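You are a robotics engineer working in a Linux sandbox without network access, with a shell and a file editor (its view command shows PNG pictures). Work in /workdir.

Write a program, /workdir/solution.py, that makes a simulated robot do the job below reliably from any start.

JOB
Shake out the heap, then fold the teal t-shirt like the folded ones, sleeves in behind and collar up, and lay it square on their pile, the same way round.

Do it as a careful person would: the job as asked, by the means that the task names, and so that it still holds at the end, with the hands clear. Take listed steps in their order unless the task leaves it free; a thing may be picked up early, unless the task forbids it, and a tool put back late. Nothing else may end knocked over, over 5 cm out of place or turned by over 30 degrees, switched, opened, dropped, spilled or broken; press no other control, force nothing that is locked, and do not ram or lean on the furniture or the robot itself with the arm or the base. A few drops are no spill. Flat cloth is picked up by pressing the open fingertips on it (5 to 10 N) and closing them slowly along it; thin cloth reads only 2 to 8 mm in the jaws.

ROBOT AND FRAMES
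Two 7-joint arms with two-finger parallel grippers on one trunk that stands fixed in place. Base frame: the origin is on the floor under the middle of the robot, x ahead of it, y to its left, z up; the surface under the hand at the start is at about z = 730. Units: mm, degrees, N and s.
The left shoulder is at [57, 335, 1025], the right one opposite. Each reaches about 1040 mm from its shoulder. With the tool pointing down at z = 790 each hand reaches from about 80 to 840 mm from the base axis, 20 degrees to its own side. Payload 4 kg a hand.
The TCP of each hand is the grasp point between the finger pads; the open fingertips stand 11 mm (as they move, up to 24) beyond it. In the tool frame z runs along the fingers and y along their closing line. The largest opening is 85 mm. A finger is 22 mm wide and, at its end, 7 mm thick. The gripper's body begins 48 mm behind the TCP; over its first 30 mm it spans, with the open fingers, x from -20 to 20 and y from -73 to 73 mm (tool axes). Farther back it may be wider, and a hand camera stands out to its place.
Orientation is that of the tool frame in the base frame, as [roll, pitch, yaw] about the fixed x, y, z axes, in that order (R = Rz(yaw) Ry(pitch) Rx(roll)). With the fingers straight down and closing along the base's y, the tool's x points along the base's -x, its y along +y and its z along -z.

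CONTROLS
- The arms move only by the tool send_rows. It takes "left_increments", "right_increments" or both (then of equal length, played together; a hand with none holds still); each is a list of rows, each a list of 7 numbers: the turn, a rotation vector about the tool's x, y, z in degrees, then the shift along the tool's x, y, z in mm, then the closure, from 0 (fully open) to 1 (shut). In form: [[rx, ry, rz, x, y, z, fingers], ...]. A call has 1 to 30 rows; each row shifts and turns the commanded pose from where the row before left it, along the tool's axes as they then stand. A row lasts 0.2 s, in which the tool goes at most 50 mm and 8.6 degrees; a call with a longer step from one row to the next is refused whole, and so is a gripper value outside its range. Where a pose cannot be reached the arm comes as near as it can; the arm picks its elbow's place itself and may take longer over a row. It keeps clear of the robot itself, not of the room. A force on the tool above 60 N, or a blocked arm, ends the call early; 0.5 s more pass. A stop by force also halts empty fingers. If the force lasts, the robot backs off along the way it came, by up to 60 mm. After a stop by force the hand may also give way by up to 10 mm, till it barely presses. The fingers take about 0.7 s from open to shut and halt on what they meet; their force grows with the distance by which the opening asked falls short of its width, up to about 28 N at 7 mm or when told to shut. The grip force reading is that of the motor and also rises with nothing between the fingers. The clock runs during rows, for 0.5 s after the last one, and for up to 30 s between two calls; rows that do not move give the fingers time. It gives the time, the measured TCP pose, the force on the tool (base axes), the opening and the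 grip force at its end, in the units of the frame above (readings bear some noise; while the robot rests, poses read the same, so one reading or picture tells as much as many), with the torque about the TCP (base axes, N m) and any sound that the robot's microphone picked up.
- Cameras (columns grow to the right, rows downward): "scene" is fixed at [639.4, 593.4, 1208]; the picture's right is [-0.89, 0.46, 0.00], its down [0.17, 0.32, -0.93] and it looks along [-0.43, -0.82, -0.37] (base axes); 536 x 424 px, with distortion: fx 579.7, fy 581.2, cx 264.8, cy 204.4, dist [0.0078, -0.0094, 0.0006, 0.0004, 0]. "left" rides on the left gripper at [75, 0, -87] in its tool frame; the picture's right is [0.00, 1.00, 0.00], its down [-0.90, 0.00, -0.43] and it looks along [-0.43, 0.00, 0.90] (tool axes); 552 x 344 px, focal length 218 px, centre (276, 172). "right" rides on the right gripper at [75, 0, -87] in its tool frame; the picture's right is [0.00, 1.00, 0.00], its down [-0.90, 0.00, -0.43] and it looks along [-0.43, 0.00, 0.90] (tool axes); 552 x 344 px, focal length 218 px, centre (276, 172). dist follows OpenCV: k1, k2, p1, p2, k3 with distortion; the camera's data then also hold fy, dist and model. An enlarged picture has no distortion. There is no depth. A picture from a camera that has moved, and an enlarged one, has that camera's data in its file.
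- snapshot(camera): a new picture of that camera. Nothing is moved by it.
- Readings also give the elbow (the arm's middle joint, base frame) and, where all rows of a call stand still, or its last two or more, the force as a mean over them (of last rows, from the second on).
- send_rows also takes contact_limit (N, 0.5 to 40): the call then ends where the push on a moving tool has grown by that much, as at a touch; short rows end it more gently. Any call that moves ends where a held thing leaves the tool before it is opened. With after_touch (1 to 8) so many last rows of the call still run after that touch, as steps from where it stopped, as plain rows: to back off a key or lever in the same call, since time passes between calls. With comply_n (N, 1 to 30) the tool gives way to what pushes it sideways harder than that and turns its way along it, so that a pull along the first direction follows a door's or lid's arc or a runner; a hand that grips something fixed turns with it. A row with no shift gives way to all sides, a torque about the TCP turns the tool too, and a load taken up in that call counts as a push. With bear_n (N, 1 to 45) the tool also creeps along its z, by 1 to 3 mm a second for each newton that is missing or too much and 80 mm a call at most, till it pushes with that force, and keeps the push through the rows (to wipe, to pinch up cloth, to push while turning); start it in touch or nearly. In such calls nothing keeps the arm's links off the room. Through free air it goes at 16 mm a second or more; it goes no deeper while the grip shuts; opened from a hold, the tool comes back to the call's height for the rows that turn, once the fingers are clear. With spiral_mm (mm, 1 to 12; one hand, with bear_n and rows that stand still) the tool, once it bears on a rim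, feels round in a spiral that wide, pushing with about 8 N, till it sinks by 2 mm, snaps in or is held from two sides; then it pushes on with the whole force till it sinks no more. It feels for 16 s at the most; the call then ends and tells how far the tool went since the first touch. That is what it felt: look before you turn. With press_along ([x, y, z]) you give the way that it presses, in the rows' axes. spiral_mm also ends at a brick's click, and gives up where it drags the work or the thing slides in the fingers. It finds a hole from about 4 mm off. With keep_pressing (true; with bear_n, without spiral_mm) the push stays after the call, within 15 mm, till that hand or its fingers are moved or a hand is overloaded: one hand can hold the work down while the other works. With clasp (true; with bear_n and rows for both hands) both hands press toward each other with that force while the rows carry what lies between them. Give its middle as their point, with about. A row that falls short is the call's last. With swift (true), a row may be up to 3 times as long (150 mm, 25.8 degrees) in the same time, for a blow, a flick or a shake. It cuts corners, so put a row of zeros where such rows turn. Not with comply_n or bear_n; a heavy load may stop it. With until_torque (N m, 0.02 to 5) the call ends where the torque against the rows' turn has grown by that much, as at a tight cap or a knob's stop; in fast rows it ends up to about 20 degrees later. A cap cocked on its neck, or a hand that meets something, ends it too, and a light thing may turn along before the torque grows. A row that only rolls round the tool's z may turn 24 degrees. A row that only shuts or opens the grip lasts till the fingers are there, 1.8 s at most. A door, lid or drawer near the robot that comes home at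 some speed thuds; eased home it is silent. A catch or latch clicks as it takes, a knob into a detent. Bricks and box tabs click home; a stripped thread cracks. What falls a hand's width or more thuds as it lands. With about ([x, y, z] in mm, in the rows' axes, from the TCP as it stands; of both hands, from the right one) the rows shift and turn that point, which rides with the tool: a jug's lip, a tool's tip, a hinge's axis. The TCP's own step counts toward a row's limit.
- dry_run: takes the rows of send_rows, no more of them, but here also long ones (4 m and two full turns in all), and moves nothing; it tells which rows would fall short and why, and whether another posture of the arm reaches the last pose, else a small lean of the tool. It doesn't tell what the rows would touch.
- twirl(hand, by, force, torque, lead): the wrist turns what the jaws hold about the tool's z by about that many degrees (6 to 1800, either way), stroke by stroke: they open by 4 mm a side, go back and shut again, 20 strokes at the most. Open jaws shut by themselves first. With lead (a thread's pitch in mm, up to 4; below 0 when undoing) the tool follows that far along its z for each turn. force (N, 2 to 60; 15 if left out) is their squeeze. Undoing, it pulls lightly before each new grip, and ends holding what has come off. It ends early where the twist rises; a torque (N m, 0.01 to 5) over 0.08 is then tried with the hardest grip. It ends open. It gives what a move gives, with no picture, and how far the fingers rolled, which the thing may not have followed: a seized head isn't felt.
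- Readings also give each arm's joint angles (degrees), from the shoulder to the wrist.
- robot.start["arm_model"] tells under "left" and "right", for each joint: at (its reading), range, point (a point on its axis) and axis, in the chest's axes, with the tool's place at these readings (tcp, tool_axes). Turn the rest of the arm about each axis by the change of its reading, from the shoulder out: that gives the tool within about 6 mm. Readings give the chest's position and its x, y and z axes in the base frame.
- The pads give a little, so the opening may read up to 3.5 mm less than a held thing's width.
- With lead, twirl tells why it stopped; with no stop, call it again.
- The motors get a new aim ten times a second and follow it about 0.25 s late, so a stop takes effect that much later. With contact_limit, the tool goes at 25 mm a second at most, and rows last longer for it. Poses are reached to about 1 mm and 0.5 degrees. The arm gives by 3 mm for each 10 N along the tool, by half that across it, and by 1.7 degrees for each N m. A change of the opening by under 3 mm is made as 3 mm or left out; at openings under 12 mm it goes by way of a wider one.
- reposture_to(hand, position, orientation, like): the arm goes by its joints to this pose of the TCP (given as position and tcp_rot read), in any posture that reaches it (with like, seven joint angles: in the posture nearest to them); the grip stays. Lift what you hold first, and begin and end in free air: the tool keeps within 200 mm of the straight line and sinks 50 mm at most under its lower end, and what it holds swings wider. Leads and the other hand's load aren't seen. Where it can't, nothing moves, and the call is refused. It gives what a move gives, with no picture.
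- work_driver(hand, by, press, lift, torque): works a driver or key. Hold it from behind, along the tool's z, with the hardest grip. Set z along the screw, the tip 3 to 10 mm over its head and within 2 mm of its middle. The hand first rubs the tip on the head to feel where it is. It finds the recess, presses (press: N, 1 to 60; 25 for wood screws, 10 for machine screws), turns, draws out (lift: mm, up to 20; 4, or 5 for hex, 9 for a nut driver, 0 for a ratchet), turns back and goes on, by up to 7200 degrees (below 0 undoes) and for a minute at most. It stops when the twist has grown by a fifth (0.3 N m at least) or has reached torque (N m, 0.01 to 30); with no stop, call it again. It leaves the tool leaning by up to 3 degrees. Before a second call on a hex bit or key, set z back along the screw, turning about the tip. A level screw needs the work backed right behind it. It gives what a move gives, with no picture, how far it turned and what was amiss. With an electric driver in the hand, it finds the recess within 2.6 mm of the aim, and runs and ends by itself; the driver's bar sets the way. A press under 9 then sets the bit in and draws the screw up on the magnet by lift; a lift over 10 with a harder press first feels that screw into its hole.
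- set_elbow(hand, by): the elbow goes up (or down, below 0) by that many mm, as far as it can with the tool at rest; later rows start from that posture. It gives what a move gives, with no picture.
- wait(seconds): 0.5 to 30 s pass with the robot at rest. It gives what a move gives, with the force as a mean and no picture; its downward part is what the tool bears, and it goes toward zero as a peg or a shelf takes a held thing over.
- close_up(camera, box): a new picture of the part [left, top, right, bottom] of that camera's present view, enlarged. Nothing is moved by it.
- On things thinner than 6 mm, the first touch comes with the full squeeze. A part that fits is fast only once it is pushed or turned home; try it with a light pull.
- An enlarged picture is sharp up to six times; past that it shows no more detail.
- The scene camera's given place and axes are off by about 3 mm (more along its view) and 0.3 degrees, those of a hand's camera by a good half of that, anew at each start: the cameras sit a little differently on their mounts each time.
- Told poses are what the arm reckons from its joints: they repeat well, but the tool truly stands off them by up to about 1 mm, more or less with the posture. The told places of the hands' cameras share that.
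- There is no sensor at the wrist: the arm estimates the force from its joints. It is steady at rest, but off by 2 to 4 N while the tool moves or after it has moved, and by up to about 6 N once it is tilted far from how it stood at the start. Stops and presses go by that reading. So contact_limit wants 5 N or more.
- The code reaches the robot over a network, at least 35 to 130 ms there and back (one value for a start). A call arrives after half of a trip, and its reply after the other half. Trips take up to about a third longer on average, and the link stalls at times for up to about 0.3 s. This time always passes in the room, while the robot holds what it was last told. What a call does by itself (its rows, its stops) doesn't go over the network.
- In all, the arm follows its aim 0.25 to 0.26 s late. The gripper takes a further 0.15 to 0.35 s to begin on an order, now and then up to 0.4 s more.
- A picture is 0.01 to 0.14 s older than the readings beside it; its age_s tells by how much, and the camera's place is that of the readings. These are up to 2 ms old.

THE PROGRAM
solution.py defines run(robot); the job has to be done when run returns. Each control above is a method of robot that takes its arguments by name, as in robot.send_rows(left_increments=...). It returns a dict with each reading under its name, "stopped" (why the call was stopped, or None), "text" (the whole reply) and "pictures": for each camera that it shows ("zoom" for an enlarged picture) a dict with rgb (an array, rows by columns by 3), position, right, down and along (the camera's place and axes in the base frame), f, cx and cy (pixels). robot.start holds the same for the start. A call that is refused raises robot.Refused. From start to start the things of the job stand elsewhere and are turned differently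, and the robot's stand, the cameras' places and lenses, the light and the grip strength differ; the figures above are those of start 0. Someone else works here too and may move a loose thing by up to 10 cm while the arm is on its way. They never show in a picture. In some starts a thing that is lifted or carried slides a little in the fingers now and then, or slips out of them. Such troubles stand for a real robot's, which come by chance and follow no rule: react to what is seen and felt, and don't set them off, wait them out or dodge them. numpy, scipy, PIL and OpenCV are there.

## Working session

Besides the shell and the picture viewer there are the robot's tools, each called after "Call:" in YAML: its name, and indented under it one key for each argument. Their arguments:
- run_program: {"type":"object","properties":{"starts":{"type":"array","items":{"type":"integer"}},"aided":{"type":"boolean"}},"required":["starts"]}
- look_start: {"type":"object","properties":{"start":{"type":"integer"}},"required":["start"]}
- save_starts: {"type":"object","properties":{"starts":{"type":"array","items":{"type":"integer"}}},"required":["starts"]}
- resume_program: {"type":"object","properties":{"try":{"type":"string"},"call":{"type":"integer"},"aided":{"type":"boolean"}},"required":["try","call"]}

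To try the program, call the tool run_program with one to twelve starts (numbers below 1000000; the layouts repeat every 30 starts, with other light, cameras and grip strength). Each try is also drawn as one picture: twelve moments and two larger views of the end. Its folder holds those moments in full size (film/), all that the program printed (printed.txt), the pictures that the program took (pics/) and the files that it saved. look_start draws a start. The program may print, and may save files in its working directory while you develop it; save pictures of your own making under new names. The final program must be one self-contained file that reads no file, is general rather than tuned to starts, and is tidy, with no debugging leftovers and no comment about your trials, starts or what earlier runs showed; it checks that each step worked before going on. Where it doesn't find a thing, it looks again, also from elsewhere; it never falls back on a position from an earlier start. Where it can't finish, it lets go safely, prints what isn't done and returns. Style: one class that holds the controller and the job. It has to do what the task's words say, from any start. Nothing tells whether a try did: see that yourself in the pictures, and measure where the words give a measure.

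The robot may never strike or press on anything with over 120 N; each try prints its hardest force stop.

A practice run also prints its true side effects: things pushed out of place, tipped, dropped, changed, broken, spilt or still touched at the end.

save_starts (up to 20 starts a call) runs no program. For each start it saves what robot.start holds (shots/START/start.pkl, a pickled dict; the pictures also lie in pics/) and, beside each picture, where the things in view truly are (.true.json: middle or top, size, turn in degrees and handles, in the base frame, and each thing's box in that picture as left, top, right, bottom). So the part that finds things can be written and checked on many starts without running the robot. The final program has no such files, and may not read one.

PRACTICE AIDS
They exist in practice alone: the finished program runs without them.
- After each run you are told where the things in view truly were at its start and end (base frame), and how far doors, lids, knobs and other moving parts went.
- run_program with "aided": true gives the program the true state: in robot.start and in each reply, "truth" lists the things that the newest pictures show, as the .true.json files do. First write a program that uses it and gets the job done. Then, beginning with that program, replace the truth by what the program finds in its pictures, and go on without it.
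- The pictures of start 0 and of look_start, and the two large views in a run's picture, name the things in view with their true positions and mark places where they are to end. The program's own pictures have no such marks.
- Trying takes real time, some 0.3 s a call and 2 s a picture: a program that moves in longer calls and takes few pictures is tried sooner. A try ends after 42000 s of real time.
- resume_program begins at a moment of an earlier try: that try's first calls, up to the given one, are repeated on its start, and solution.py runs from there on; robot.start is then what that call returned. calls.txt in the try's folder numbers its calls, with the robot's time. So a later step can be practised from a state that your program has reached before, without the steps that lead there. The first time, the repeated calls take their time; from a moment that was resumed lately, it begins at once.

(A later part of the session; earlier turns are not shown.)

View /workdir/tmp/a.png

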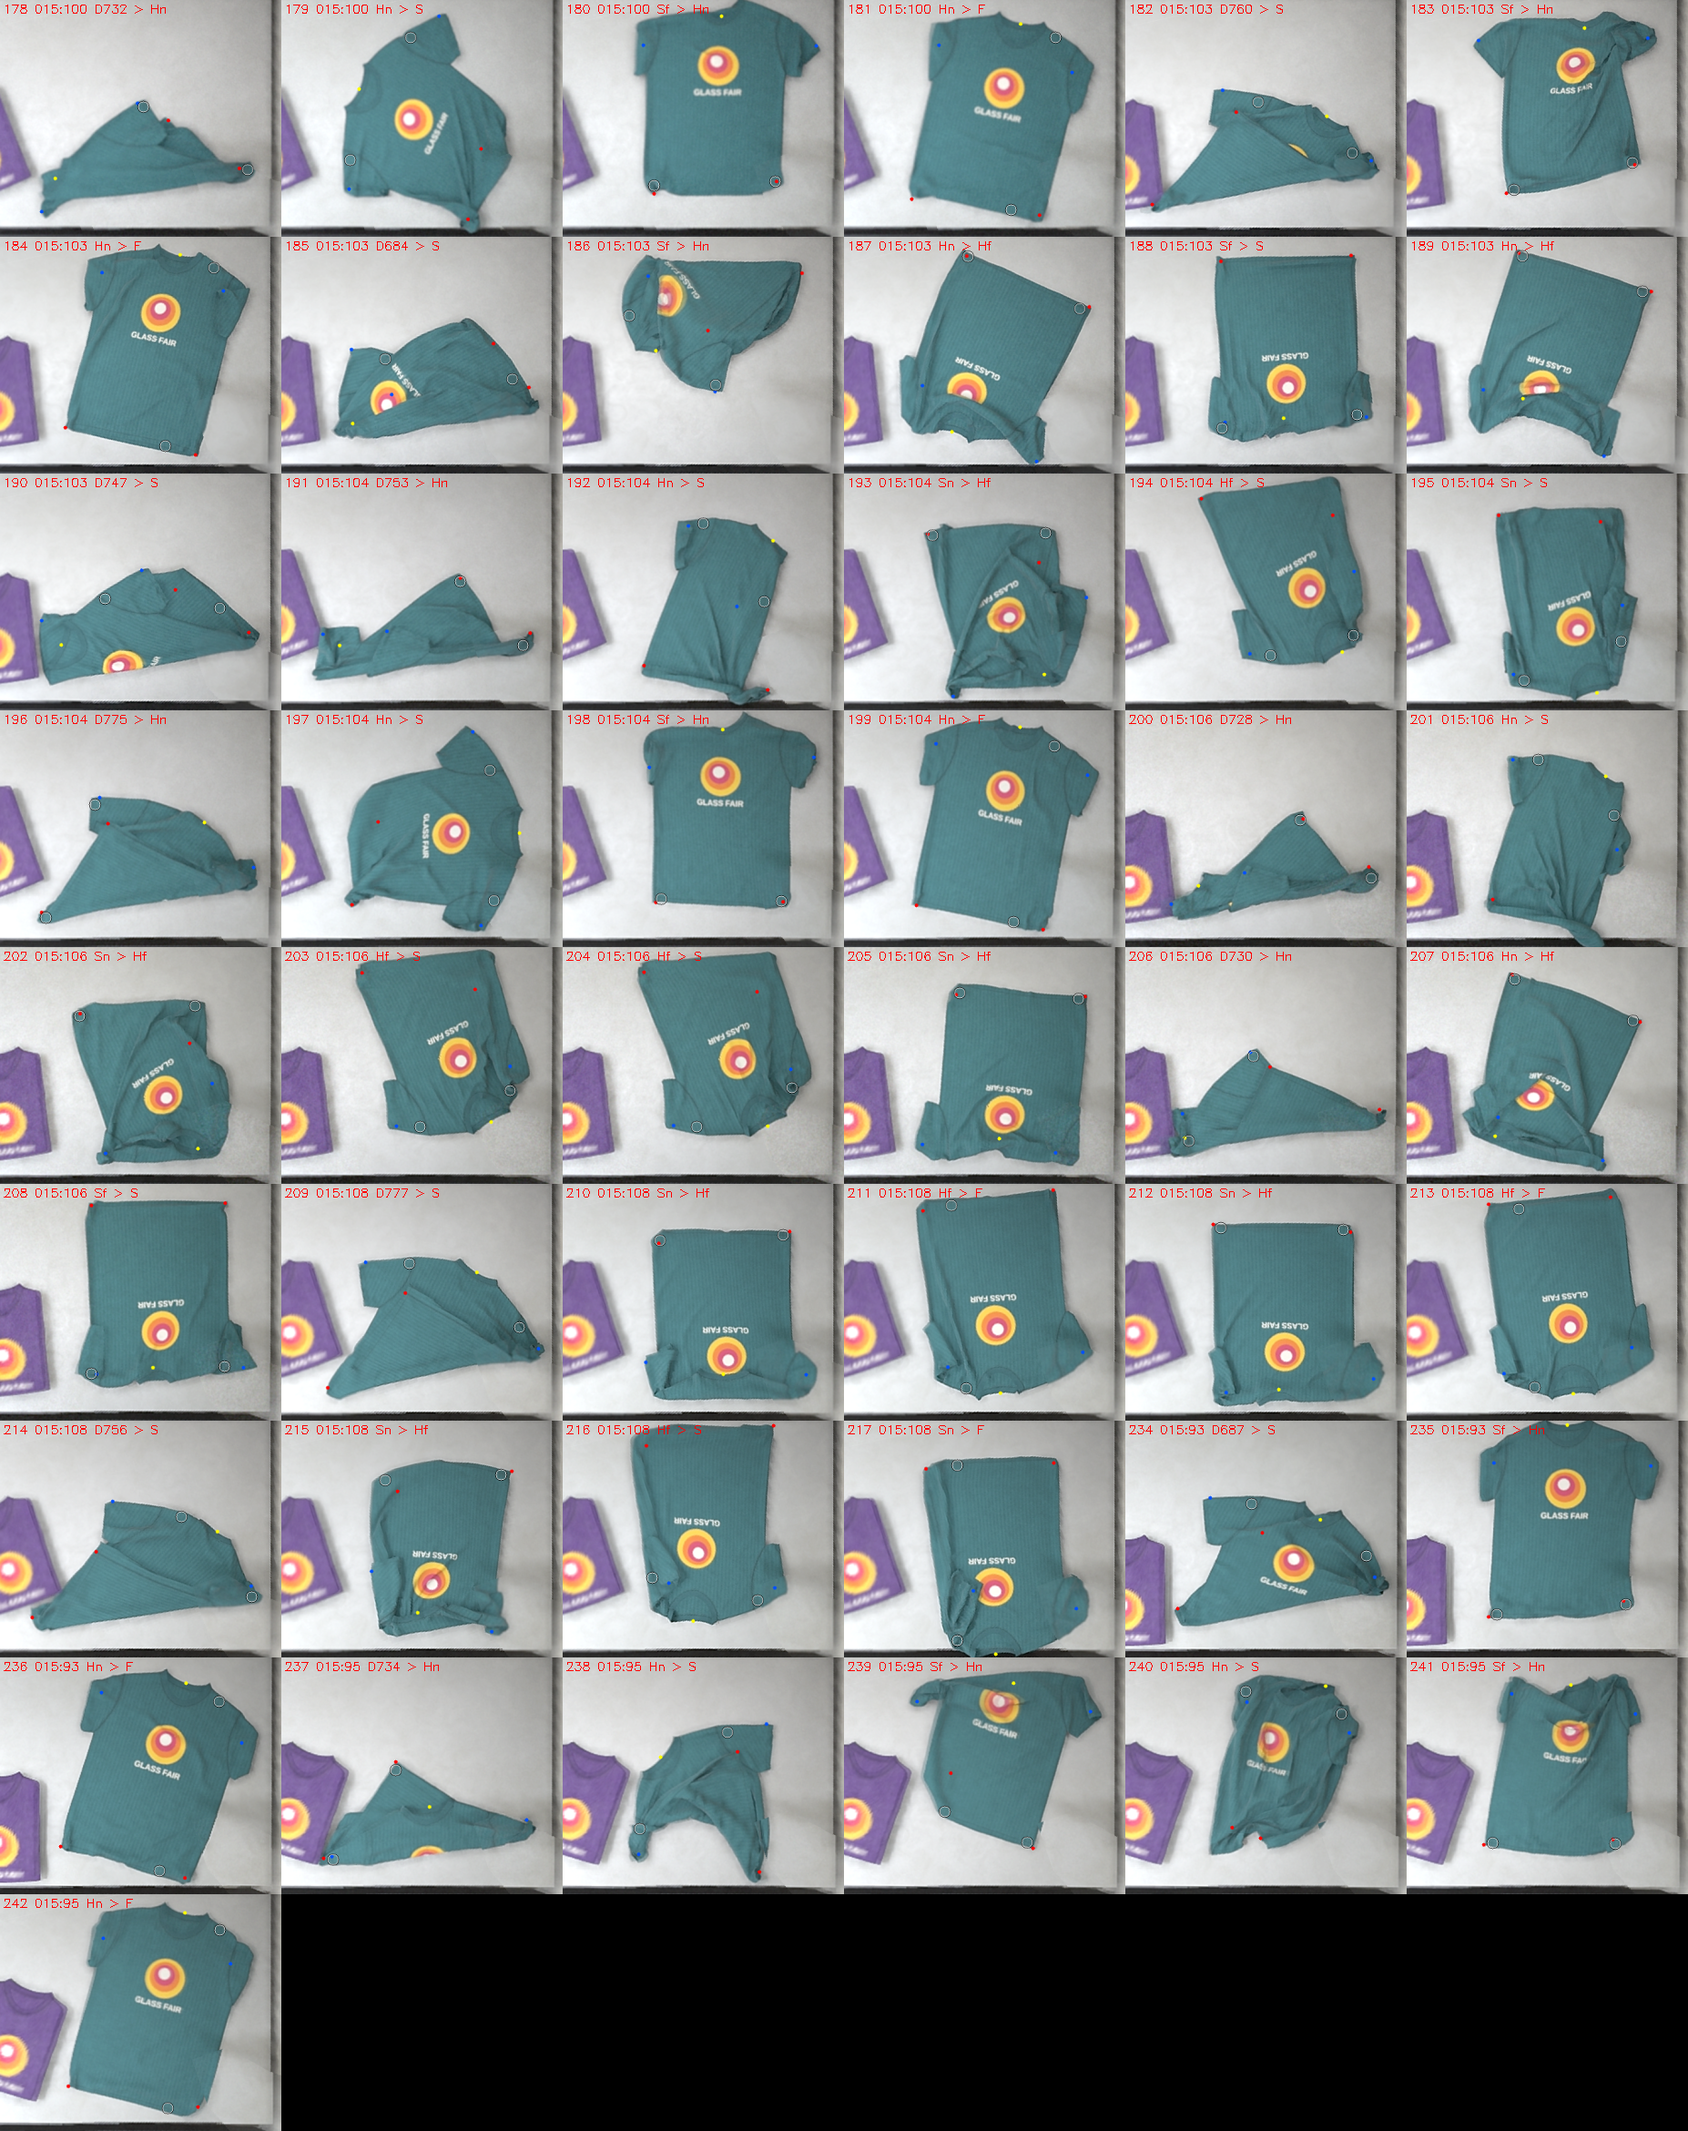

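```bash
cd /workdir; wc -l src/main.py; sed -n 1,330p src/main.py
```

```text
989 src/main.py
"""Shakes out a heaped t-shirt, folds it and lays it on the pile of folded ones.

Lengths are in mm and angles in degrees. A place on the table is the complex number x + iy.
A place on a shirt is counted from its middle line at the armpits: real toward the collar,
imaginary to the side. A placement (origin, axis) turns the second into the first.
A hand's pose is [x, y, z, yaw, tilt x, tilt y, opening]: the place of its fingertips, the way
its camera stands out, the way its fingers lean from straight down, and the gap between them.
"""
from contextlib import suppress

import cv2
import numpy as np
from scipy import ndimage, stats
from scipy.interpolate import PchipInterpolator, interp1d
from scipy.spatial.distance import cdist
from scipy.spatial.transform import Rotation

# The robot: its arms, the opening for a pinch, the jaws' reading on a doubled cloth, the least grip
# force that bears a pull, and the hand cameras.
LEFT, RIGHT = HANDS = ("left", "right")
SIDE = {LEFT: 1, RIGHT: -1}
SHOULDER = {LEFT: np.array([57.0, 335.0, 1025.0]), RIGHT: np.array([57.0, -335.0, 1025.0])}
UPPER_ARM, FOREARM, HAND, TIP = 421.0, 314.0, 334.0, 24.0
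JAW, TWO_LAYERS, FIRM = 40.0, 3.85, 4.5
FINGERS_IN_VIEW = np.array([(0, 325), (50, 264), (108, 254), (135, 234), (174, 193), (213, 193),
                            (213, 242), (190, 298), (276, 298), (276, 344), (0, 344)])
LOOKOUTS = {LEFT: (420 + 330j, 0), RIGHT: (420 - 75j, -19)}

# The table: heights, the heading along which the shirt is first laid out, the bounds within which
# a hand may pinch, and the cells of its maps.
TABLE, PILE_TOP, DIAGONAL = 730.0, 766.0, 100.0
NEAREST, RIGHTMOST, REACH = 215.0, -418.0, 922.0
CELL = 2.0
GRID = (110 + CELL * np.arange(445))[:, None] + 1j * (-540 + CELL * np.arange(665))

# The shirt, open and folded as on the pile.
HEM, CUFF, SLEEVE_TOP, COLLAR = -394 + 230j, 116 + 345j, 186 + 233j, 282 + 70j
HALF_OUTLINE = np.array([HEM, 230j, -7 + 279j, CUFF, 222 + 174j, 250 + 136j, 268 + 84j, COLLAR, 264 + 40j])
PRINT = 35.0
HALF_WIDTH, LENGTH = 139.0, 356.0
CREASE = COLLAR.real - LENGTH

# The folds. They taper toward the hem, so that the lower half of the doubled strip hides under the upper.
# Swinging that round drags its lower layers to the right; side folds that are a little uneven and a
# slanted crease make up for it. RUN_IN is the hands' way onto the pile: place from their last one and
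# turn, both in the pile's axes, and height over it.
FIRST_FOLD, SECOND_FOLD, TAPER, FOLD_BULGE = 123.0, 133.0, 0.014, 4.0
UPPER_HALF, CREASE_SLANT = 365.0, 4.2
RUN_IN = [(449 - 142j, -46, 100), (329 + 15j, 2, 80), (130 + 38j, 2, 78), (0j, 0, 18)]

# The robot's clock up to which an untidy result is done again, and at which the work ends.
LAST_REDO, LAST_STEP = 720.0, 1250.0


def toward(angle):
    return np.exp(1j * np.radians(angle))


def heading(way):
    return np.angle(way, deg=True)


def unit(way):
    return way / (np.abs(way) + 1e-9)


def dot(a, b):
    return (a * np.conj(b)).real


def flat(point):
    return complex(point[0], point[1])


def wrap(angle, period=360.0):
    return (angle + period / 2) % period - period / 2


def on_side(place, side):
    return complex(place.real, side * place.imag)


def line_of(right, left):
    return 90 + wrap(heading(left - right) - 90)


def evenly(corners, step):
    """Points at even steps round a polygon."""
    corners = np.r_[corners, corners[0]]
    walked = np.r_[0, np.cumsum(np.abs(np.diff(corners)) + 1e-6)]
    return np.interp(np.arange(step / 2, walked[-1], step), walked, corners)


def outline(low=-np.inf, high=np.inf, end=-np.inf):
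    """Points and outward normals round the shirt, folded in at two sides and at the hem's end."""
    corners = np.r_[HALF_OUTLINE, HALF_OUTLINE[::-1].conj()]
    points = evenly(np.maximum(corners.real, end) + 1j * np.clip(corners.imag, low, high), 6)
    return points, 1j * unit(np.roll(points, -1) - np.roll(points, 1))


def cell(places):
    index = (np.asarray(places) - GRID[0, 0]) / CELL
    return np.array([index.real, index.imag])


def sample(field, places):
    return ndimage.map_coordinates(field, cell(np.atleast_1d(places)), order=1, mode="nearest")


def signed_distance(mask):
    """Distance to the edge of a region, below zero inside it."""
    steps = ndimage.distance_transform_edt(~mask) - ndimage.distance_transform_edt(mask)
    return ndimage.gaussian_filter(CELL * (steps - 0.5 * np.sign(steps)), 1)


def slope(field, places):
    return unit(sum(way * (sample(field, places + 4 * way) - sample(field, places - 4 * way)) for way in (1, 1j)))


def largest(mask):
    labels, count = ndimage.label(mask)
    return labels == 1 + np.argmax(np.bincount(labels.ravel())[1:]) if count else mask


def enclosed(places):
    corners = np.round(cell(places)[::-1].T).astype(np.int32)
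    return cv2.fillPoly(np.zeros(GRID.shape, np.uint8), [corners], 1) > 0


def pixels_of(picture, places, z):
    """Where points at these places and heights show in a picture."""
    rays = np.dstack(np.broadcast_arrays(places.real, places.imag, z)) - picture["position"]
    depth = np.maximum(rays @ picture["along"], 1)
    return np.float32(np.dstack([picture[centre] - 0.5 + picture["f"] * (rays @ picture[axis]) / depth
                                 for centre, axis in (("cx", "right"), ("cy", "down"))]))


class ShirtFolder:
    """Controls both arms and does the job. Each step checks the result of the one before and gives the next."""

    def __init__(self, robot):
        self.robot = robot
        self.troubles = (RuntimeError, robot.Refused)
        self.state = robot.start
        self.aim = {hand: self.start_pose(hand) for hand in HANDS}
        self.queue = []
        self.twist = {}
        self.pictures = []
        self.shirt = self.distance = self.ink = None
        self.pile = self.placement = None
        self.collar_way = 0j
        self.lays = []
        self.mishaps = 0
        self.undone = "the heap is not shaken out"

    # ------------------------------------------------------------------ arms

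    def position(self, hand):
        return self.state[hand + "_position"] + self.rotation(hand).apply([0, 0, TIP])

    def rotation(self, hand):
        return Rotation.from_euler("xyz", self.state[hand + "_tcp_rot"], degrees=True)

    def width(self, hand):
        return self.state[hand + "_grip_width"]

    def force(self, hand):
        return self.state[hand + "_finger_force"]

    @staticmethod
    def outward(hand, place):
        return place - flat(SHOULDER[hand])

    def start_pose(self, hand):
        position = self.position(hand)
        near = heading(self.outward(hand, flat(position))) - SIDE[hand] * self.state[hand + "_joint angles"][6]
        yaw = heading(flat(self.rotation(hand).apply([1, 0, 0])))
        return np.array([*position, near + wrap(yaw - near), 0, 0, 85])

    def lean_range(self, hand, place, z):
        """The least and the greatest outward lean of the fingers with which the arm reaches a point."""
        lean = np.arange(-40.0, 130.0, 0.25)
        out = abs(self.outward(hand, place)) - HAND * np.sin(np.radians(lean))
        up = z - SHOULDER[hand][2] + HAND * np.cos(np.radians(lean))
        span = np.hypot(out, up)
        bend = np.arccos(np.clip((FOREARM ** 2 + span ** 2 - UPPER_ARM ** 2) / (2 * FOREARM * span), -1, 1))
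        wrist = np.degrees(np.arctan2(up, out) - bend) - lean + 90
        excess = np.maximum.reduce([span - 718, 275 - span, 70 - out, 3 * (wrist - 105), 0 * lean])
        best = np.flatnonzero(excess <= excess.min())
        return lean[best[0]], lean[best[-1]]

    def frame(self, hand, pose):
        out, tilt = unit(self.outward(hand, flat(pose))), flat(pose[4:6])
        tilt += out * (np.clip(dot(tilt, out), *self.lean_range(hand, flat(pose), pose[2])) - dot(tilt, out))
        return (Rotation.from_rotvec([tilt.imag, -tilt.real, 0], degrees=True)
                * Rotation.from_euler("xz", [180, pose[3]], degrees=True))

    def joints(self, hand, pose):
        """Where foot, shoulder, elbow, wrist and fingertips are when the elbow is at its highest."""
        shoulder, wrist = SHOULDER[hand], pose[:3] - self.frame(hand, pose).apply([0, 0, HAND])
        span = np.linalg.norm(wrist - shoulder)
        way = (wrist - shoulder) / span
        along = min((UPPER_ARM ** 2 + span ** 2 - FOREARM ** 2) / (2 * span), UPPER_ARM)
        up = ([0, 0, 1] - way[2] * way) / np.hypot(way[0], way[1])
        elbow = shoulder + along * way + np.sqrt(UPPER_ARM ** 2 - along ** 2) * up
        return np.array([[*shoulder[:2], TABLE], shoulder, elbow, wrist, pose[:3]])

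    def go(self, poses):
        """Takes free hands to poses, each as soon as the other arm leaves it room."""
        self.send()
        waiting = [hand for hand, pose in poses.items() if np.abs(pose - self.aim[hand])[:6].max() > 1]
        waiting.sort(key=lambda hand: -self.clearance({**self.aim, hand: poses[hand]}))
        for hand in waiting:
            try:
                self.reposture(hand, poses[hand])
            except self.robot.Refused:
                self.glide({hand: poses[hand]})
                self.send()

    def reposture(self, hand, pose):
        """Takes a free hand to a pose by its joints, with the elbow high and a little inward."""
        frame, (_, shoulder, elbow, wrist, tip) = self.frame(hand, pose), self.joints(hand, pose)
        out = unit(flat(wrist - shoulder))
        upper, fore, tool = (np.degrees(np.arctan2(dot(flat(link), out), link[2])) for link in (elbow - shoulder, wrist - elbow, tip - wrist))
        bend = wrap(fore - upper)
        like = np.array([-SIDE[hand] * heading(out), upper, 8, bend, min(bend - 50, 0), wrap(tool - fore), SIDE[hand] * (heading(out) - pose[3])])
        self.state = self.robot.reposture_to(hand=hand, position=(tip - frame.apply([0, 0, TIP])).tolist(), like=like.tolist(),
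                                             orientation=frame.as_euler("xyz", degrees=True).tolist())
        self.aim = {**self.aim, hand: np.r_[pose[:6], self.aim[hand][6]]}

    def clearance(self, poses):
        """The least distance between the middle lines of the two arms."""
        share = np.linspace(0, 1, 8)[:, None, None]
        arms = (self.joints(hand, pose) for hand, pose in poses.items())
        return cdist(*((arm[:-1] + share * np.diff(arm, axis=0)).reshape(-1, 3) for arm in arms)).min()

    def make_room(self, poses, level=False):
        """The poses with the hands leant so that the cameras and the arms are well apart.

        With level a hand leans only about the line along which its fingers close.
        """
        poses = {hand: pose.copy() for hand, pose in poses.items()}
        if len(poses) < 2:
            return poses
        gap = flat(poses[LEFT]) - flat(poses[RIGHT])
        for hand, pose in poses.items():
            if abs(gap) < 250 and SIDE[hand] * dot(toward(pose[3]), unit(gap)) < -0.5:
                pose[4:6] += 21 * np.cos(np.radians([pose[3], pose[3] - 90]))
        hand = min(poses, key=lambda hand: poses[hand][0])
        way = unit(self.outward(hand, flat(poses[hand])))
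        if level:
            way = toward(poses[hand][3]) * np.sign(dot(way, toward(poses[hand][3])))
        for _ in range(9):
            if self.clearance(poses) > min(165, 0.9 * abs(gap)):
                break
            poses[hand][4:6] += 5 * way.real, 5 * way.imag
        return poses

    def within_reach(self, hand, places):
        """Where a hand can pinch without its wrist meeting the side wall or its own foot."""
        out = np.abs(self.outward(hand, places))
        wrist = self.outward(hand, places).imag * np.maximum(280 / out, 1) + SHOULDER[hand][1]
        return (200 < out) & (out < REACH) & (np.real(places) > NEAREST) & (wrist > RIGHTMOST)

    def room_for_both(self, places):
        return self.clearance({hand: self.pose(hand, place, TABLE + 56) for hand, place in places.items()}) > 140

    def pose(self, hand, place=None, z=None, yaw=None, tilt=0j, opening=None):
        """The hand's aimed pose with the given parts changed."""
        place = flat(self.aim[hand]) if place is None else place
        given = [place.real, place.imag, z, yaw, tilt.real, tilt.imag, opening]
        return np.array([old if new is None else new for old, new in zip(self.aim[hand], given)], float)

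    def moved(self, hand, shift, rise):
        return self.aim[hand] + [shift.real, shift.imag, rise, 0, 0, 0, 0]

    def pair(self, middle, line, span, z):
        """Poses of the two holding hands, the left one lying toward the heading line from the right one.

        A hand that comes near the pile stays above it, and one that has to lean keeps room to open its fingers.
        """
        poses = {}
        for hand in HANDS:
            place = middle + SIDE[hand] * span / 2 * toward(line)
            lowest = self.floor(place, 50) + 8 + 0.45 * max(self.lean_range(hand, place, TABLE + 25)[0], 0)
            poses[hand] = self.pose(hand, place, max(z, lowest), line + self.twist[hand])
        return self.make_room(poses)

    def held_line(self):
        left, right = flat(self.aim[LEFT]), flat(self.aim[RIGHT])
        return (left + right) / 2, line_of(right, left), abs(left - right)

    def glide(self, *stops, speed=600.0, ease=True):
        """Queues one even move through the stops, each a dict of poses by hand."""
        keys = [self.aim]
        for stop in stops:
            keys.append({**keys[-1], **stop})
        ways = {hand: interp1d(np.linspace(0, 1, len(keys)), [key[hand] for key in keys], axis=0) for hand in HANDS}
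        share = np.linspace(0, 1, len(stops) * max(3, 24 // len(stops)) + 1)
        cost = np.full(len(share) - 1, 1e-4)
        for hand, way in ways.items():
            poses = way(share)
            frames = Rotation.concatenate([self.frame(hand, pose) for pose in poses])
            turns = np.degrees((frames[:-1].inv() * frames[1:]).magnitude())
            shifts = np.linalg.norm(np.diff(poses[:, :3], axis=0), axis=1)
            cost = np.maximum.reduce([cost, turns / (20 if speed > 200 else 7), shifts / (speed * 0.2)])
        total = np.r_[0, np.cumsum(cost)]
        rows = np.ones(max(1, int(np.ceil(total[-1] + ease - 0.05))))
        rows[[0, -1]] = 0.5 if ease else 1.0
        for at in np.interp(np.cumsum(rows) / rows.sum() * total[-1], total, share):
            self.queue.append({hand: way(at) for hand, way in ways.items()})
        self.aim = keys[-1]

    def pause(self, rows):
        self.queue += [{hand: pose.copy() for hand, pose in self.aim.items()}] * rows

    def increments(self, hand, poses):
        frame, rows = self.rotation(hand), []
        position = np.array(self.state[hand + "_position"])
        for pose in poses:
            goal = self.frame(hand, pose)
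            turn = (frame.inv() * goal).as_rotvec(degrees=True)
            shift = frame.inv().apply(pose[:3] - goal.apply([0, 0, TIP]) - position)
            turn *= min(1, 25 / max(np.linalg.norm(turn), 1e-9))
            shift *= min(1, 148 / max(np.linalg.norm(shift), 1e-9))
            rows.append([float(value) for value in (*turn, *shift, np.clip(1 - pose[6] / 85, 0, 1))])
            position, frame = position + frame.apply(shift), frame * Rotation.from_rotvec(turn, degrees=True)
        return rows

    def send(self, hands=HANDS, **options):
```

```bash
cd /workdir; sed -n 330,720p src/main.py
```

```text
    def send(self, hands=HANDS, **options):
        """Plays the queued rows. A stop that was not asked for or a lost hold raises RuntimeError."""
        while self.queue:
            batch, self.queue = self.queue[:30], self.queue[30:]
            rows = {hand + "_increments": self.increments(hand, [row[hand] for row in batch]) for hand in hands}
            steps = np.concatenate(list(rows.values()))
            if np.linalg.norm(steps[:, :3], axis=1).max() > 8.5 or np.linalg.norm(steps[:, 3:6], axis=1).max() > 49.5:
                rows["swift"] = True
            self.state = self.robot.send_rows(**rows, **options)
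            if self.state["stopped"]:
                self.queue = []
                self.aim = dict(min(batch, key=lambda row: sum(np.linalg.norm(row[hand][:3] - self.position(hand)) for hand in hands)))
                self.settle()
                if "contact_limit" not in options:
                    raise RuntimeError(self.state["stopped"])
        self.check_hold()

    def settle(self):
        """Takes the places where the hands are as their aims."""
        self.aim = {hand: np.r_[self.position(hand), self.aim[hand][3:]] for hand in HANDS}

    def check_hold(self):
        for hand in self.twist:
            if self.width(hand) < 1.0:
                raise RuntimeError(f"the {hand} hand is empty")

    # ------------------------------------------------------------------ gripping

    def level_grip(self, hand, place, yaw):
        """The nearest yaw, and the tilt, with which both fingertips reach the table at a place."""
        out = heading(self.outward(hand, place))
        lean = np.clip(0, *self.lean_range(hand, place, TABLE + 25))
        limit = max(55 - 1.5 * abs(lean), 0) if lean else 90
        off = np.clip(wrap(yaw - out, 180), -limit, limit)
        return yaw + off - wrap(yaw - out, 180), toward(out + off) * lean / np.cos(np.radians(off))

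    def off_pile(self, places):
        """How far outside the pile's edges places lie, below zero on it."""
        places = (places - self.pile[0]) / self.pile[1] - CREASE - LENGTH / 2
        return np.maximum(np.abs(np.real(places)) - LENGTH / 2, np.abs(np.imag(places)) - HALF_WIDTH)

    def floor(self, place, margin=0.0):
        return PILE_TOP if self.off_pile(place) < margin else TABLE

    def grip_near(self, hand, place, yaw, radius=120, inset=10, track=None):
        """The place nearest to the given one where both fingertips come down on the shirt, and the yaw there.

        Their middles stay inset from the edge that they close along. With track the place is sought in that direction.
        """
        yaw = self.level_grip(hand, place, yaw)[0]
        spots = GRID[self.shirt & (np.abs(GRID - place) < radius)]
        spots = spots[self.within_reach(hand, spots) & (np.abs(self.off_pile(spots) - 12) > 32)]
        for pad in np.add.outer([inset, -inset], [0.5j * JAW + 3j, -0.5j * JAW - 3j]).flat:
            spots = spots[sample(self.distance, spots + pad * toward(yaw)) < -3 * min(self.mishaps, 3)]
        if not len(spots):
            raise RuntimeError("there is no cloth to pinch")
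        aside = 5 * np.abs(((spots - place) / track).imag) if track else 0
        return spots[np.argmin(np.abs(spots - place) + aside)], yaw

    def two_grips(self, right, left, turn=0.0, **options):
        """Grips near two places, closing across the line between them or turned from that, if the arms can take them."""
        line, places = line_of(right, left), {LEFT: left, RIGHT: right}
        try:
            grips = {hand: self.grip_near(hand, place, line + turn, **options) for hand, place in places.items()}
        except RuntimeError:
            return None
        return grips if abs(line - 90) < 112 and self.room_for_both({hand: grips[hand][0] for hand in HANDS}) else None

    def choose_turns(self, stops):
        """Half turns of the hands that suit wrists and cameras at all stops, each of (place, yaw) by hand."""
        hands = list(stops[0])

        def strain(turns):
            rolls, worst = [], 0.0
            for stop in stops:
                cameras = []
                for hand, turn in zip(hands, turns):
                    place, yaw = stop[hand]
                    cameras.append(place + 75 * toward(yaw + turn))
                    rolls.append(abs(yaw + turn - heading(self.outward(hand, place))))
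                    worst = max(worst, rolls[-1], -270 - cameras[-1].imag)
                if len(cameras) == 2:
                    worst = max(worst, 245 - abs(cameras[0] - cameras[1]))
            return max(worst, 130) + 0.1 * np.mean(rolls)

        return dict(zip(hands, min((180.0 * (np.array(turns) - 3) for turns in np.ndindex(*[7] * len(hands))), key=strain)))

    def pinch(self, grips, line=0.0, later=(), layered=()):
        """Presses the open fingertips on the cloth and shuts them. grips: (place, yaw) by hand.

        later holds (middle, line, span) of the poses that the pair of hands will pass.
        The hands in layered try again, farther in, while they hold only the top layer or hold it weakly.
        """
        stops = [grips] + [{hand: (middle + SIDE[hand] * span / 2 * toward(turned), grips[hand][1] + turned - line) for hand in grips}
                           for middle, turned, span in later]
        turns, down = self.choose_turns(stops), {}
        for hand, (place, yaw) in grips.items():
            down[hand] = self.pose(hand, place, self.floor(place) + 9, *self.level_grip(hand, place, yaw + turns[hand]), JAW)
        self.go(self.make_room({hand: np.r_[pose[:2], TABLE + 156, pose[3:]] for hand, pose in down.items()}))
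        down = self.make_room(down, level=True)
        self.glide(down, speed=300)
        self.send()
        if any(np.linalg.norm(self.position(hand)[:2] - down[hand][:2]) > 12 for hand in grips):
            raise RuntimeError("the cloth is out of reach")
        self.twist.update({hand: down[hand][3] - line for hand in grips})
        lean = max(abs(flat(pose[4:6])) for pose in down.values())
        closing = [JAW] * (3 + int(lean / 15)) + [0.8 * JAW, 0.6 * JAW, 0.4 * JAW, 0, 0, 0]
        self.squeeze(list(grips), closing)
        for _ in range(3):
            poor = [hand for hand in layered if self.width(hand) + self.force(hand) / 50 < TWO_LAYERS or self.force(hand) < FIRM + 1]
            if poor:
                self.squeeze(poor, [JAW] * 4)
                for shift, rise in ((0, 14), (10, 0), (0, -10)):
                    self.glide({hand: self.moved(hand, -SIDE[hand] * shift * toward(line), rise) for hand in poor}, ease=False)
                self.send()
                self.squeeze(poor, closing)
        weak = [hand for hand in grips if self.force(hand) < (FIRM if hand in layered else 10)]
        if weak:
            self.squeeze(weak, [max(map(self.width, weak)) + 6] * 2 + [0, 0, 0])

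    def squeeze(self, hands, openings):
        """Runs the fingers through these openings while they bear on the cloth."""
        self.settle()
        rest = self.aim
        for step, opening in enumerate(openings):
            rub = {hand: 0.6 * (-1) ** step * toward(rest[hand][3]) for hand in hands}
            self.aim = {**rest, **{hand: rest[hand] + [rub[hand].real, rub[hand].imag, 0, 0, 0, 0, opening - rest[hand][6]] for hand in hands}}
            self.pause(1)
        self.send(hands, bear_n=8)
        self.settle()

    def release(self, sweep=0j, hands=None):
        """Queues opening the fingers, brushing them along by sweep and lifting them off the cloth."""
        hands = hands or list(self.twist)
        self.twist = {hand: twist for hand, twist in self.twist.items() if hand not in hands}
        self.set_fingers(hands, JAW)
        for shift, rise in ((0j, 1), (0j, 1), (sweep, 4)):
            self.glide({hand: self.pose(hand, flat(self.aim[hand]) + shift, self.aim[hand][2] + rise) for hand in hands}, speed=150, ease=False)
        self.glide({hand: self.pose(hand, z=self.aim[hand][2] + 130) for hand in hands}, speed=400, ease=False)

    def put_down(self):
        """Lowers whatever is still held to the table and lets go of it, also if the way down is blocked."""
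        hands, self.twist, self.queue, self.collar_way = list(self.twist), {}, [], 0j
        with suppress(*self.troubles):
            self.settle()
            self.glide({hand: self.pose(hand, z=min(self.aim[hand][2], PILE_TOP + 66)) for hand in hands}, speed=400)
            self.send()
        with suppress(*self.troubles):
            self.settle()
            self.release(hands=hands or HANDS)
            self.send()

    # ------------------------------------------------------------------ seeing

    def look_pose(self, hand, shift=0j):
        place, turn = LOOKOUTS[hand]
        out = self.outward(hand, place + shift)
        return self.pose(hand, place + shift, 1318, heading(out) + turn, 25 * unit(out))

    def set_fingers(self, hands, opening):
        self.aim = {**self.aim, **{hand: np.r_[self.aim[hand][:6], opening] for hand in hands}}
        self.pause(2)

    def look(self, hands=HANDS, shift=0j):
        """Raises the hands, takes their pictures and finds the shirt in them."""
        self.go({hand: self.look_pose(hand, shift) for hand in hands})
        if any(self.aim[hand][6] < 85 for hand in hands):
            self.set_fingers(hands, 85)
            self.send()
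        self.pictures = [self.robot.snapshot(camera=hand)["pictures"][hand] for hand in hands]
        self.find_shirt(TABLE + 4)

    def survey(self):
        """Finds the shirt and the pile, looking from other places too if one of them does not show."""
        for shift in (0j, 140 + 0j, 60 + 120j):
            try:
                self.look(HANDS, shift)
            except RuntimeError:
                continue
            self.find_pile()
            if self.pile:
                return
        raise RuntimeError("the shirt or the pile is not in view")

    def colours(self, z):
        """Maps, at a height, of where all cameras see the shirt's teal, the pile's purple and a print."""
        fingers = [FINGERS_IN_VIEW, FINGERS_IN_VIEW * [-1, 1] + [552, 0]]
        clear = cv2.fillPoly(np.ones(self.pictures[0]["rgb"].shape[:2], np.float32), fingers, 0)
        shares = np.full((3, *GRID.shape), np.inf)
        for picture in self.pictures:
            pixels = pixels_of(picture, GRID, z)
            seen = cv2.remap(clear, pixels, None, cv2.INTER_LINEAR) > 0.99
            rgb = cv2.GaussianBlur(cv2.remap(np.float32(picture["rgb"]), pixels, None, cv2.INTER_LINEAR), (0, 0), 1)
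            brightness = rgb.sum(2)
            table = seen & (brightness > np.percentile(brightness[seen], 55))
            red, green, blue = np.moveaxis(rgb / np.median(rgb[table], 0), 2, 0)
            contrast = np.array([(green - red) / 0.085, (blue - green) / 0.14, (red - blue) / 0.25])
            contrast[:2, red > 0.95] = 0
            shares = np.where(seen, np.minimum(shares, contrast), shares)
        return np.isfinite(shares) & (shares > 1)

    def find_shirt(self, z):
        teal, purple, ink = self.colours(z)
        teal = ndimage.binary_opening(teal)
        if teal.sum() * CELL ** 2 < 8000:
            raise RuntimeError("the shirt is not in view")
        labels = ndimage.label(ink)[0]
        rims = [np.bincount(labels[ndimage.binary_dilation(cloth, iterations=6)], minlength=labels.max() + 1) for cloth in (teal, purple)]
        self.ink = ink & (rims[0] > rims[1])[labels]
        self.shirt = ndimage.binary_fill_holes(largest(ndimage.binary_closing(teal | self.ink, iterations=4)))
        self.distance = signed_distance(self.shirt)

    def find_pile(self):
        """Updates the placement of the pile's top shirt, unless too little of it shows."""
        top = ndimage.binary_closing(largest(self.colours(PILE_TOP - 6)[1]), iterations=5)
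        top = ndimage.binary_opening(ndimage.binary_fill_holes(top), iterations=2)
        if top.sum() * CELL ** 2 > 1.6 * HALF_WIDTH * LENGTH:
            self.pile = self.fit(signed_distance(top), outline(-HALF_WIDTH + 2, HALF_WIDTH - 2, CREASE + 4))

    @staticmethod
    def refine(distance, shape, placement):
        """Draws an outline onto the nearest edges. Gives its placement and the length that then matches."""
        (points, normals), (origin, axis) = shape, placement
        for reach in (24, 18, 14, 10, 8, 6, 6, 6):
            places = origin + axis * points
            gaps, ways = sample(distance, places), slope(distance, places)
            weights = np.exp(-(gaps / reach) ** 2 / 2) * (dot(ways, axis * normals) > 0.85)
            rates = np.c_[ways.real, ways.imag, dot(ways, 1j * axis * points) / 300]
            step = -np.linalg.solve(rates.T @ (weights[:, None] * rates) + 0.5 * np.eye(3), rates.T @ (weights * gaps))
            origin, axis = origin + flat(step), axis * np.exp(1j * step[2] / 300)
        return (origin, axis), 6 * weights.sum()

    def fit(self, distance, shape, way=0j):
        """The placement at which an outline follows most of a region's edge and leaves least of it out.

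        Its axis is sought near way, if that is given.
        """
        edge = GRID[np.abs(distance) < 1][::3]
        points, normals = shape[0][::2], shape[1][::2]
        middle, turns = edge.mean(), heading(slope(distance, edge)[:, None] / normals)
        votes = np.zeros((90, 120, 120), np.float32)
        for change in (-2, -1, 0, 1, 2):
            turn = (np.round(turns / 4).astype(int) + change) % 90
            origin = (edge[:, None] - toward(4 * turn) * points - middle) / 10 + 60.5 + 60.5j
            np.add.at(votes, (turn, *(np.clip(part, 0, 119).astype(int) for part in (origin.real, origin.imag))), 1)
        votes = ndimage.gaussian_filter(votes, (0.5, 0.9, 0.9), mode="wrap")
        votes[dot(toward(4 * np.arange(90)), way) < 0.7 * abs(way)] = 0
        peaks = np.argwhere((votes == ndimage.maximum_filter(votes, 5, mode="wrap")) & (votes > 0))
        results = []
        for turn, row, column in peaks[np.argsort(-votes[tuple(peaks.T)])[:30]]:
            (origin, axis), matched = self.refine(distance, shape, (middle + 10 * complex(row - 60, column - 60), toward(4 * turn)))
            left_out = ((distance < -6) & ~enclosed(origin + axis * points)).sum() * CELL ** 2
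            results.append((matched - left_out / 50, (origin, axis)))
        return max(results, key=lambda result: result[0])[1]

    def on_shirt(self, places):
        return self.placement[0] + self.placement[1] * places

    def cloth(self, placement):
        """The places that the shirt covers, counted as on a shirt at this placement."""
        return (GRID[self.shirt] - placement[0]) / placement[1]

    def misfit(self, shape):
        """By how much the shirt falls short of each point of an outline, and how far it sticks out of it."""
        places = self.on_shirt(shape[0])
        return sample(self.distance, places), signed_distance(enclosed(places))[self.shirt].max()

    def face_up(self):
        return (self.ink & (np.abs(GRID - self.on_shirt(PRINT)) < 85)).sum() * CELL ** 2 > 3000

    def rim(self, reach, least):
        """Points round the shirt at steps of 2 mm, its bend there over so many steps, and its corners that bend more than least."""
        pixels = max(cv2.findContours(np.uint8(self.shirt), cv2.RETR_EXTERNAL, cv2.CHAIN_APPROX_NONE)[0], key=len)[:, 0]
        rim = evenly(ndimage.gaussian_filter1d(GRID[pixels[:, 1], pixels[:, 0]], 1, mode="wrap"), 2)
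        bend = heading((np.roll(rim, -reach) - rim) * (rim - np.roll(rim, reach)).conj())
        return rim, bend, np.flatnonzero((bend == ndimage.maximum_filter1d(bend, 3 * reach // 2 + 1, mode="wrap")) & (bend > least))

    def find_top_edge(self):
        """A place on each shoulder, if the shirt's edge runs in one arch from cuff to cuff."""
        rim, _, tips = self.rim(22, 62)
        for first, last in zip(tips, np.r_[tips[1:], tips[:1] + len(rim)]):
            walk = rim.take(range(first, last + 1), mode="wrap")
            arch = dot(walk - walk[0], -1j * unit(walk[-1] - walk[0]))
            if 670 < 2 * len(walk) < 840 and 70 < arch[len(walk) // 2] < 205 and arch.min() > -12:
                return walk[[65, -65]]
        return None

    def find_collar(self):
        """The collar's two tips and a place on each shoulder, if the collar shows on the shirt's edge."""
        rim, bend, tips = self.rim(11, 25)
        best, least = None, 11.0
        for first in tips:
            for last in [tip for tip in np.r_[tips, tips + len(rim)] if 48 < tip - first < 95]:
                chord = rim[last % len(rim)] - rim[first]
                walk = (rim.take(range(first - 38, last + 39), mode="wrap") - rim[first]) / unit(chord)
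                neck = walk[38:-38]
                curve = np.clip(4 * neck.real * (1 - neck.real / abs(chord)) / abs(chord), 0, 1) ** 0.8
                sag = curve @ neck.imag / (curve @ curve + 1e-9)
                falls = heading(np.array([-walk[0].conj(), walk[-1] - abs(chord)]))
                errors = np.r_[(abs(chord) - 143) / 16, (sag - 16) / 8, np.std(neck.imag - sag * curve) / 2.5, (falls - 28) / 17]
                chest = rim[first] + chord / 2 + 120j * unit(chord)
                if errors @ errors < least and sample(self.distance, chest)[0] < -45:
                    best, least = (first, last), errors @ errors
        if best is None:
            return None
        shoulders = []
        for tip, step in zip(best, (-1, 1)):
            bends = np.abs(bend.take(tip + step * np.arange(25, 90), mode="wrap"))
            shoulders.append(tip + step * (25 + np.argmax(np.r_[bends > 35, True])))
        return rim.take(best, mode="wrap"), rim.take(shoulders, mode="wrap")

    def edge_at(self, side, along):
        """How far from its middle line the shirt ends on one side, at these places along it."""
        cloth = self.cloth(self.placement)
        return np.array([(side * cloth.imag[np.abs(cloth.real - place) < 3]).max(initial=0) for place in along])

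    def straight_edge(self, side):
        """A folded side's distance from the middle line, its slant beyond the taper and how far it strays from straight."""
        along = np.arange(HEM.real + 30, 215, 12)
        edge = self.edge_at(side, along)
        slant, width = stats.siegelslopes(edge, along)
        return width, side * (slant - TAPER), np.abs(edge - width - slant * along).max()

    # ------------------------------------------------------------------ shaking out

    def hang_and_trail(self, height):
        """Lifts the shirt in the right hand, shakes it and draws it out on the table, up to a height of the hand.

        Gives its loose tip, the heading in which that points and the length from the hand to it.
        """
        top, end = 680 + 130j, 330 - 390j
        self.glide({RIGHT: self.pose(RIGHT, z=TABLE + 176)},
                   {RIGHT: self.pose(RIGHT, top, 1516, heading(self.outward(RIGHT, top)))}, speed=550)
        for shift, z in ((-40j, 1426), (0, 1516), (-40j, 1426), (0, 1516)):
            self.glide({RIGHT: self.pose(RIGHT, top + shift, z)}, ease=False)
        self.pause(2)
        self.glide({RIGHT: self.pose(RIGHT, end, TABLE + height, heading(self.outward(RIGHT, end)))}, speed=400)
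        self.look([LEFT])
        cloth = GRID[self.shirt]
        tip = cloth[np.argmax(dot(cloth, top - end))]
        return tip, heading(top - end), abs(tip - end) + 0.55 * height

    def take_off_pile(self, place):
        """Pinches the shirt at a place on the pile and draws it onto the table."""
        self.go({RIGHT: self.look_pose(RIGHT, -250j)})
        self.pinch({LEFT: self.grip_near(LEFT, place, heading(self.outward(LEFT, place)))})
        self.glide(*({LEFT: self.pose(LEFT, stop, TABLE + rise, heading(self.outward(LEFT, stop)))}
                     for stop, rise in ((place, 340), (560 + 0j, 340), (580 - 140j, 70))), speed=400)
        self.release()

    def lay_by_diagonal(self):
        """Hangs the shirt from its lowest tip till it hangs from corner to corner, and lays it down by these."""
        self.lays, self.collar_way, self.undone = [], 0j, "the heap is not shaken out"
        middle = GRID[self.shirt].mean()
        if self.off_pile(middle) < 0:
            self.take_off_pile(middle)
            return self.lay_by_diagonal
        inner = self.distance < max(-16 - 14 * self.mishaps, 0.8 * self.distance.min())
        cloth = GRID[inner & self.within_reach(RIGHT, GRID) & (self.off_pile(GRID) > 45)]
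        tip = cloth[np.argmax(np.abs(cloth - middle))] if len(cloth) else middle
        self.go({LEFT: self.look_pose(LEFT)})
        self.pinch({RIGHT: self.grip_near(RIGHT, tip, heading(middle - tip), 400)})
        tip, way, length = self.hang_and_trail(86)
        for _ in range(4):
            self.release()
            self.pinch({RIGHT: self.grip_near(RIGHT, tip, way)})
            tip, way, length = self.hang_and_trail(206)
            if length > 640:
                break
        self.pinch({LEFT: self.grip_near(LEFT, tip, way)}, way, [(450 + 0j, DIAGONAL, 700)])
        self.twist[RIGHT] = self.aim[RIGHT][3] - way
        self.hang_and_lay(400 - 405j, DIAGONAL, 440, length - 60, 800)
        return self.spread_out

    def hang_and_lay(self, end, line, drop, span, longest=None, sweep=0.0):
        """Lifts the shirt in both hands, shakes it and lays it down across the table, the right hand ending at end.

        The cloth hangs by drop. With longest the hands feel for the span, up to that, at which it is taut.
        """
        away, top = toward(line - 90) * np.sign(600 - end.real), TABLE + drop + 16
        start = end + (longest or span) / 2 * toward(line) + away * (drop + 25)
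        self.carry(start - 200 * away, line, span, top - 20)
        span, last = self.pull_taut(longest) if longest else (span, span + 10)
        start = end + span / 2 * toward(line) + away * (drop + 25)
        for back, dip in ((70, 0), (180, 50)):
            self.glide(self.pair(start - back * away, line, span, top - dip), ease=False)
        self.glide(self.pair(start, line, span, top), speed=450, ease=False)
        self.pause(1)
        middle = end + (span + last) / 4 * toward(line)
        self.glide(*(self.pair(middle + back * away, line, width, TABLE + rise)
                     for back, rise, width in ((26, 30, max(span, last)), (0, 9, last))), speed=400)
```

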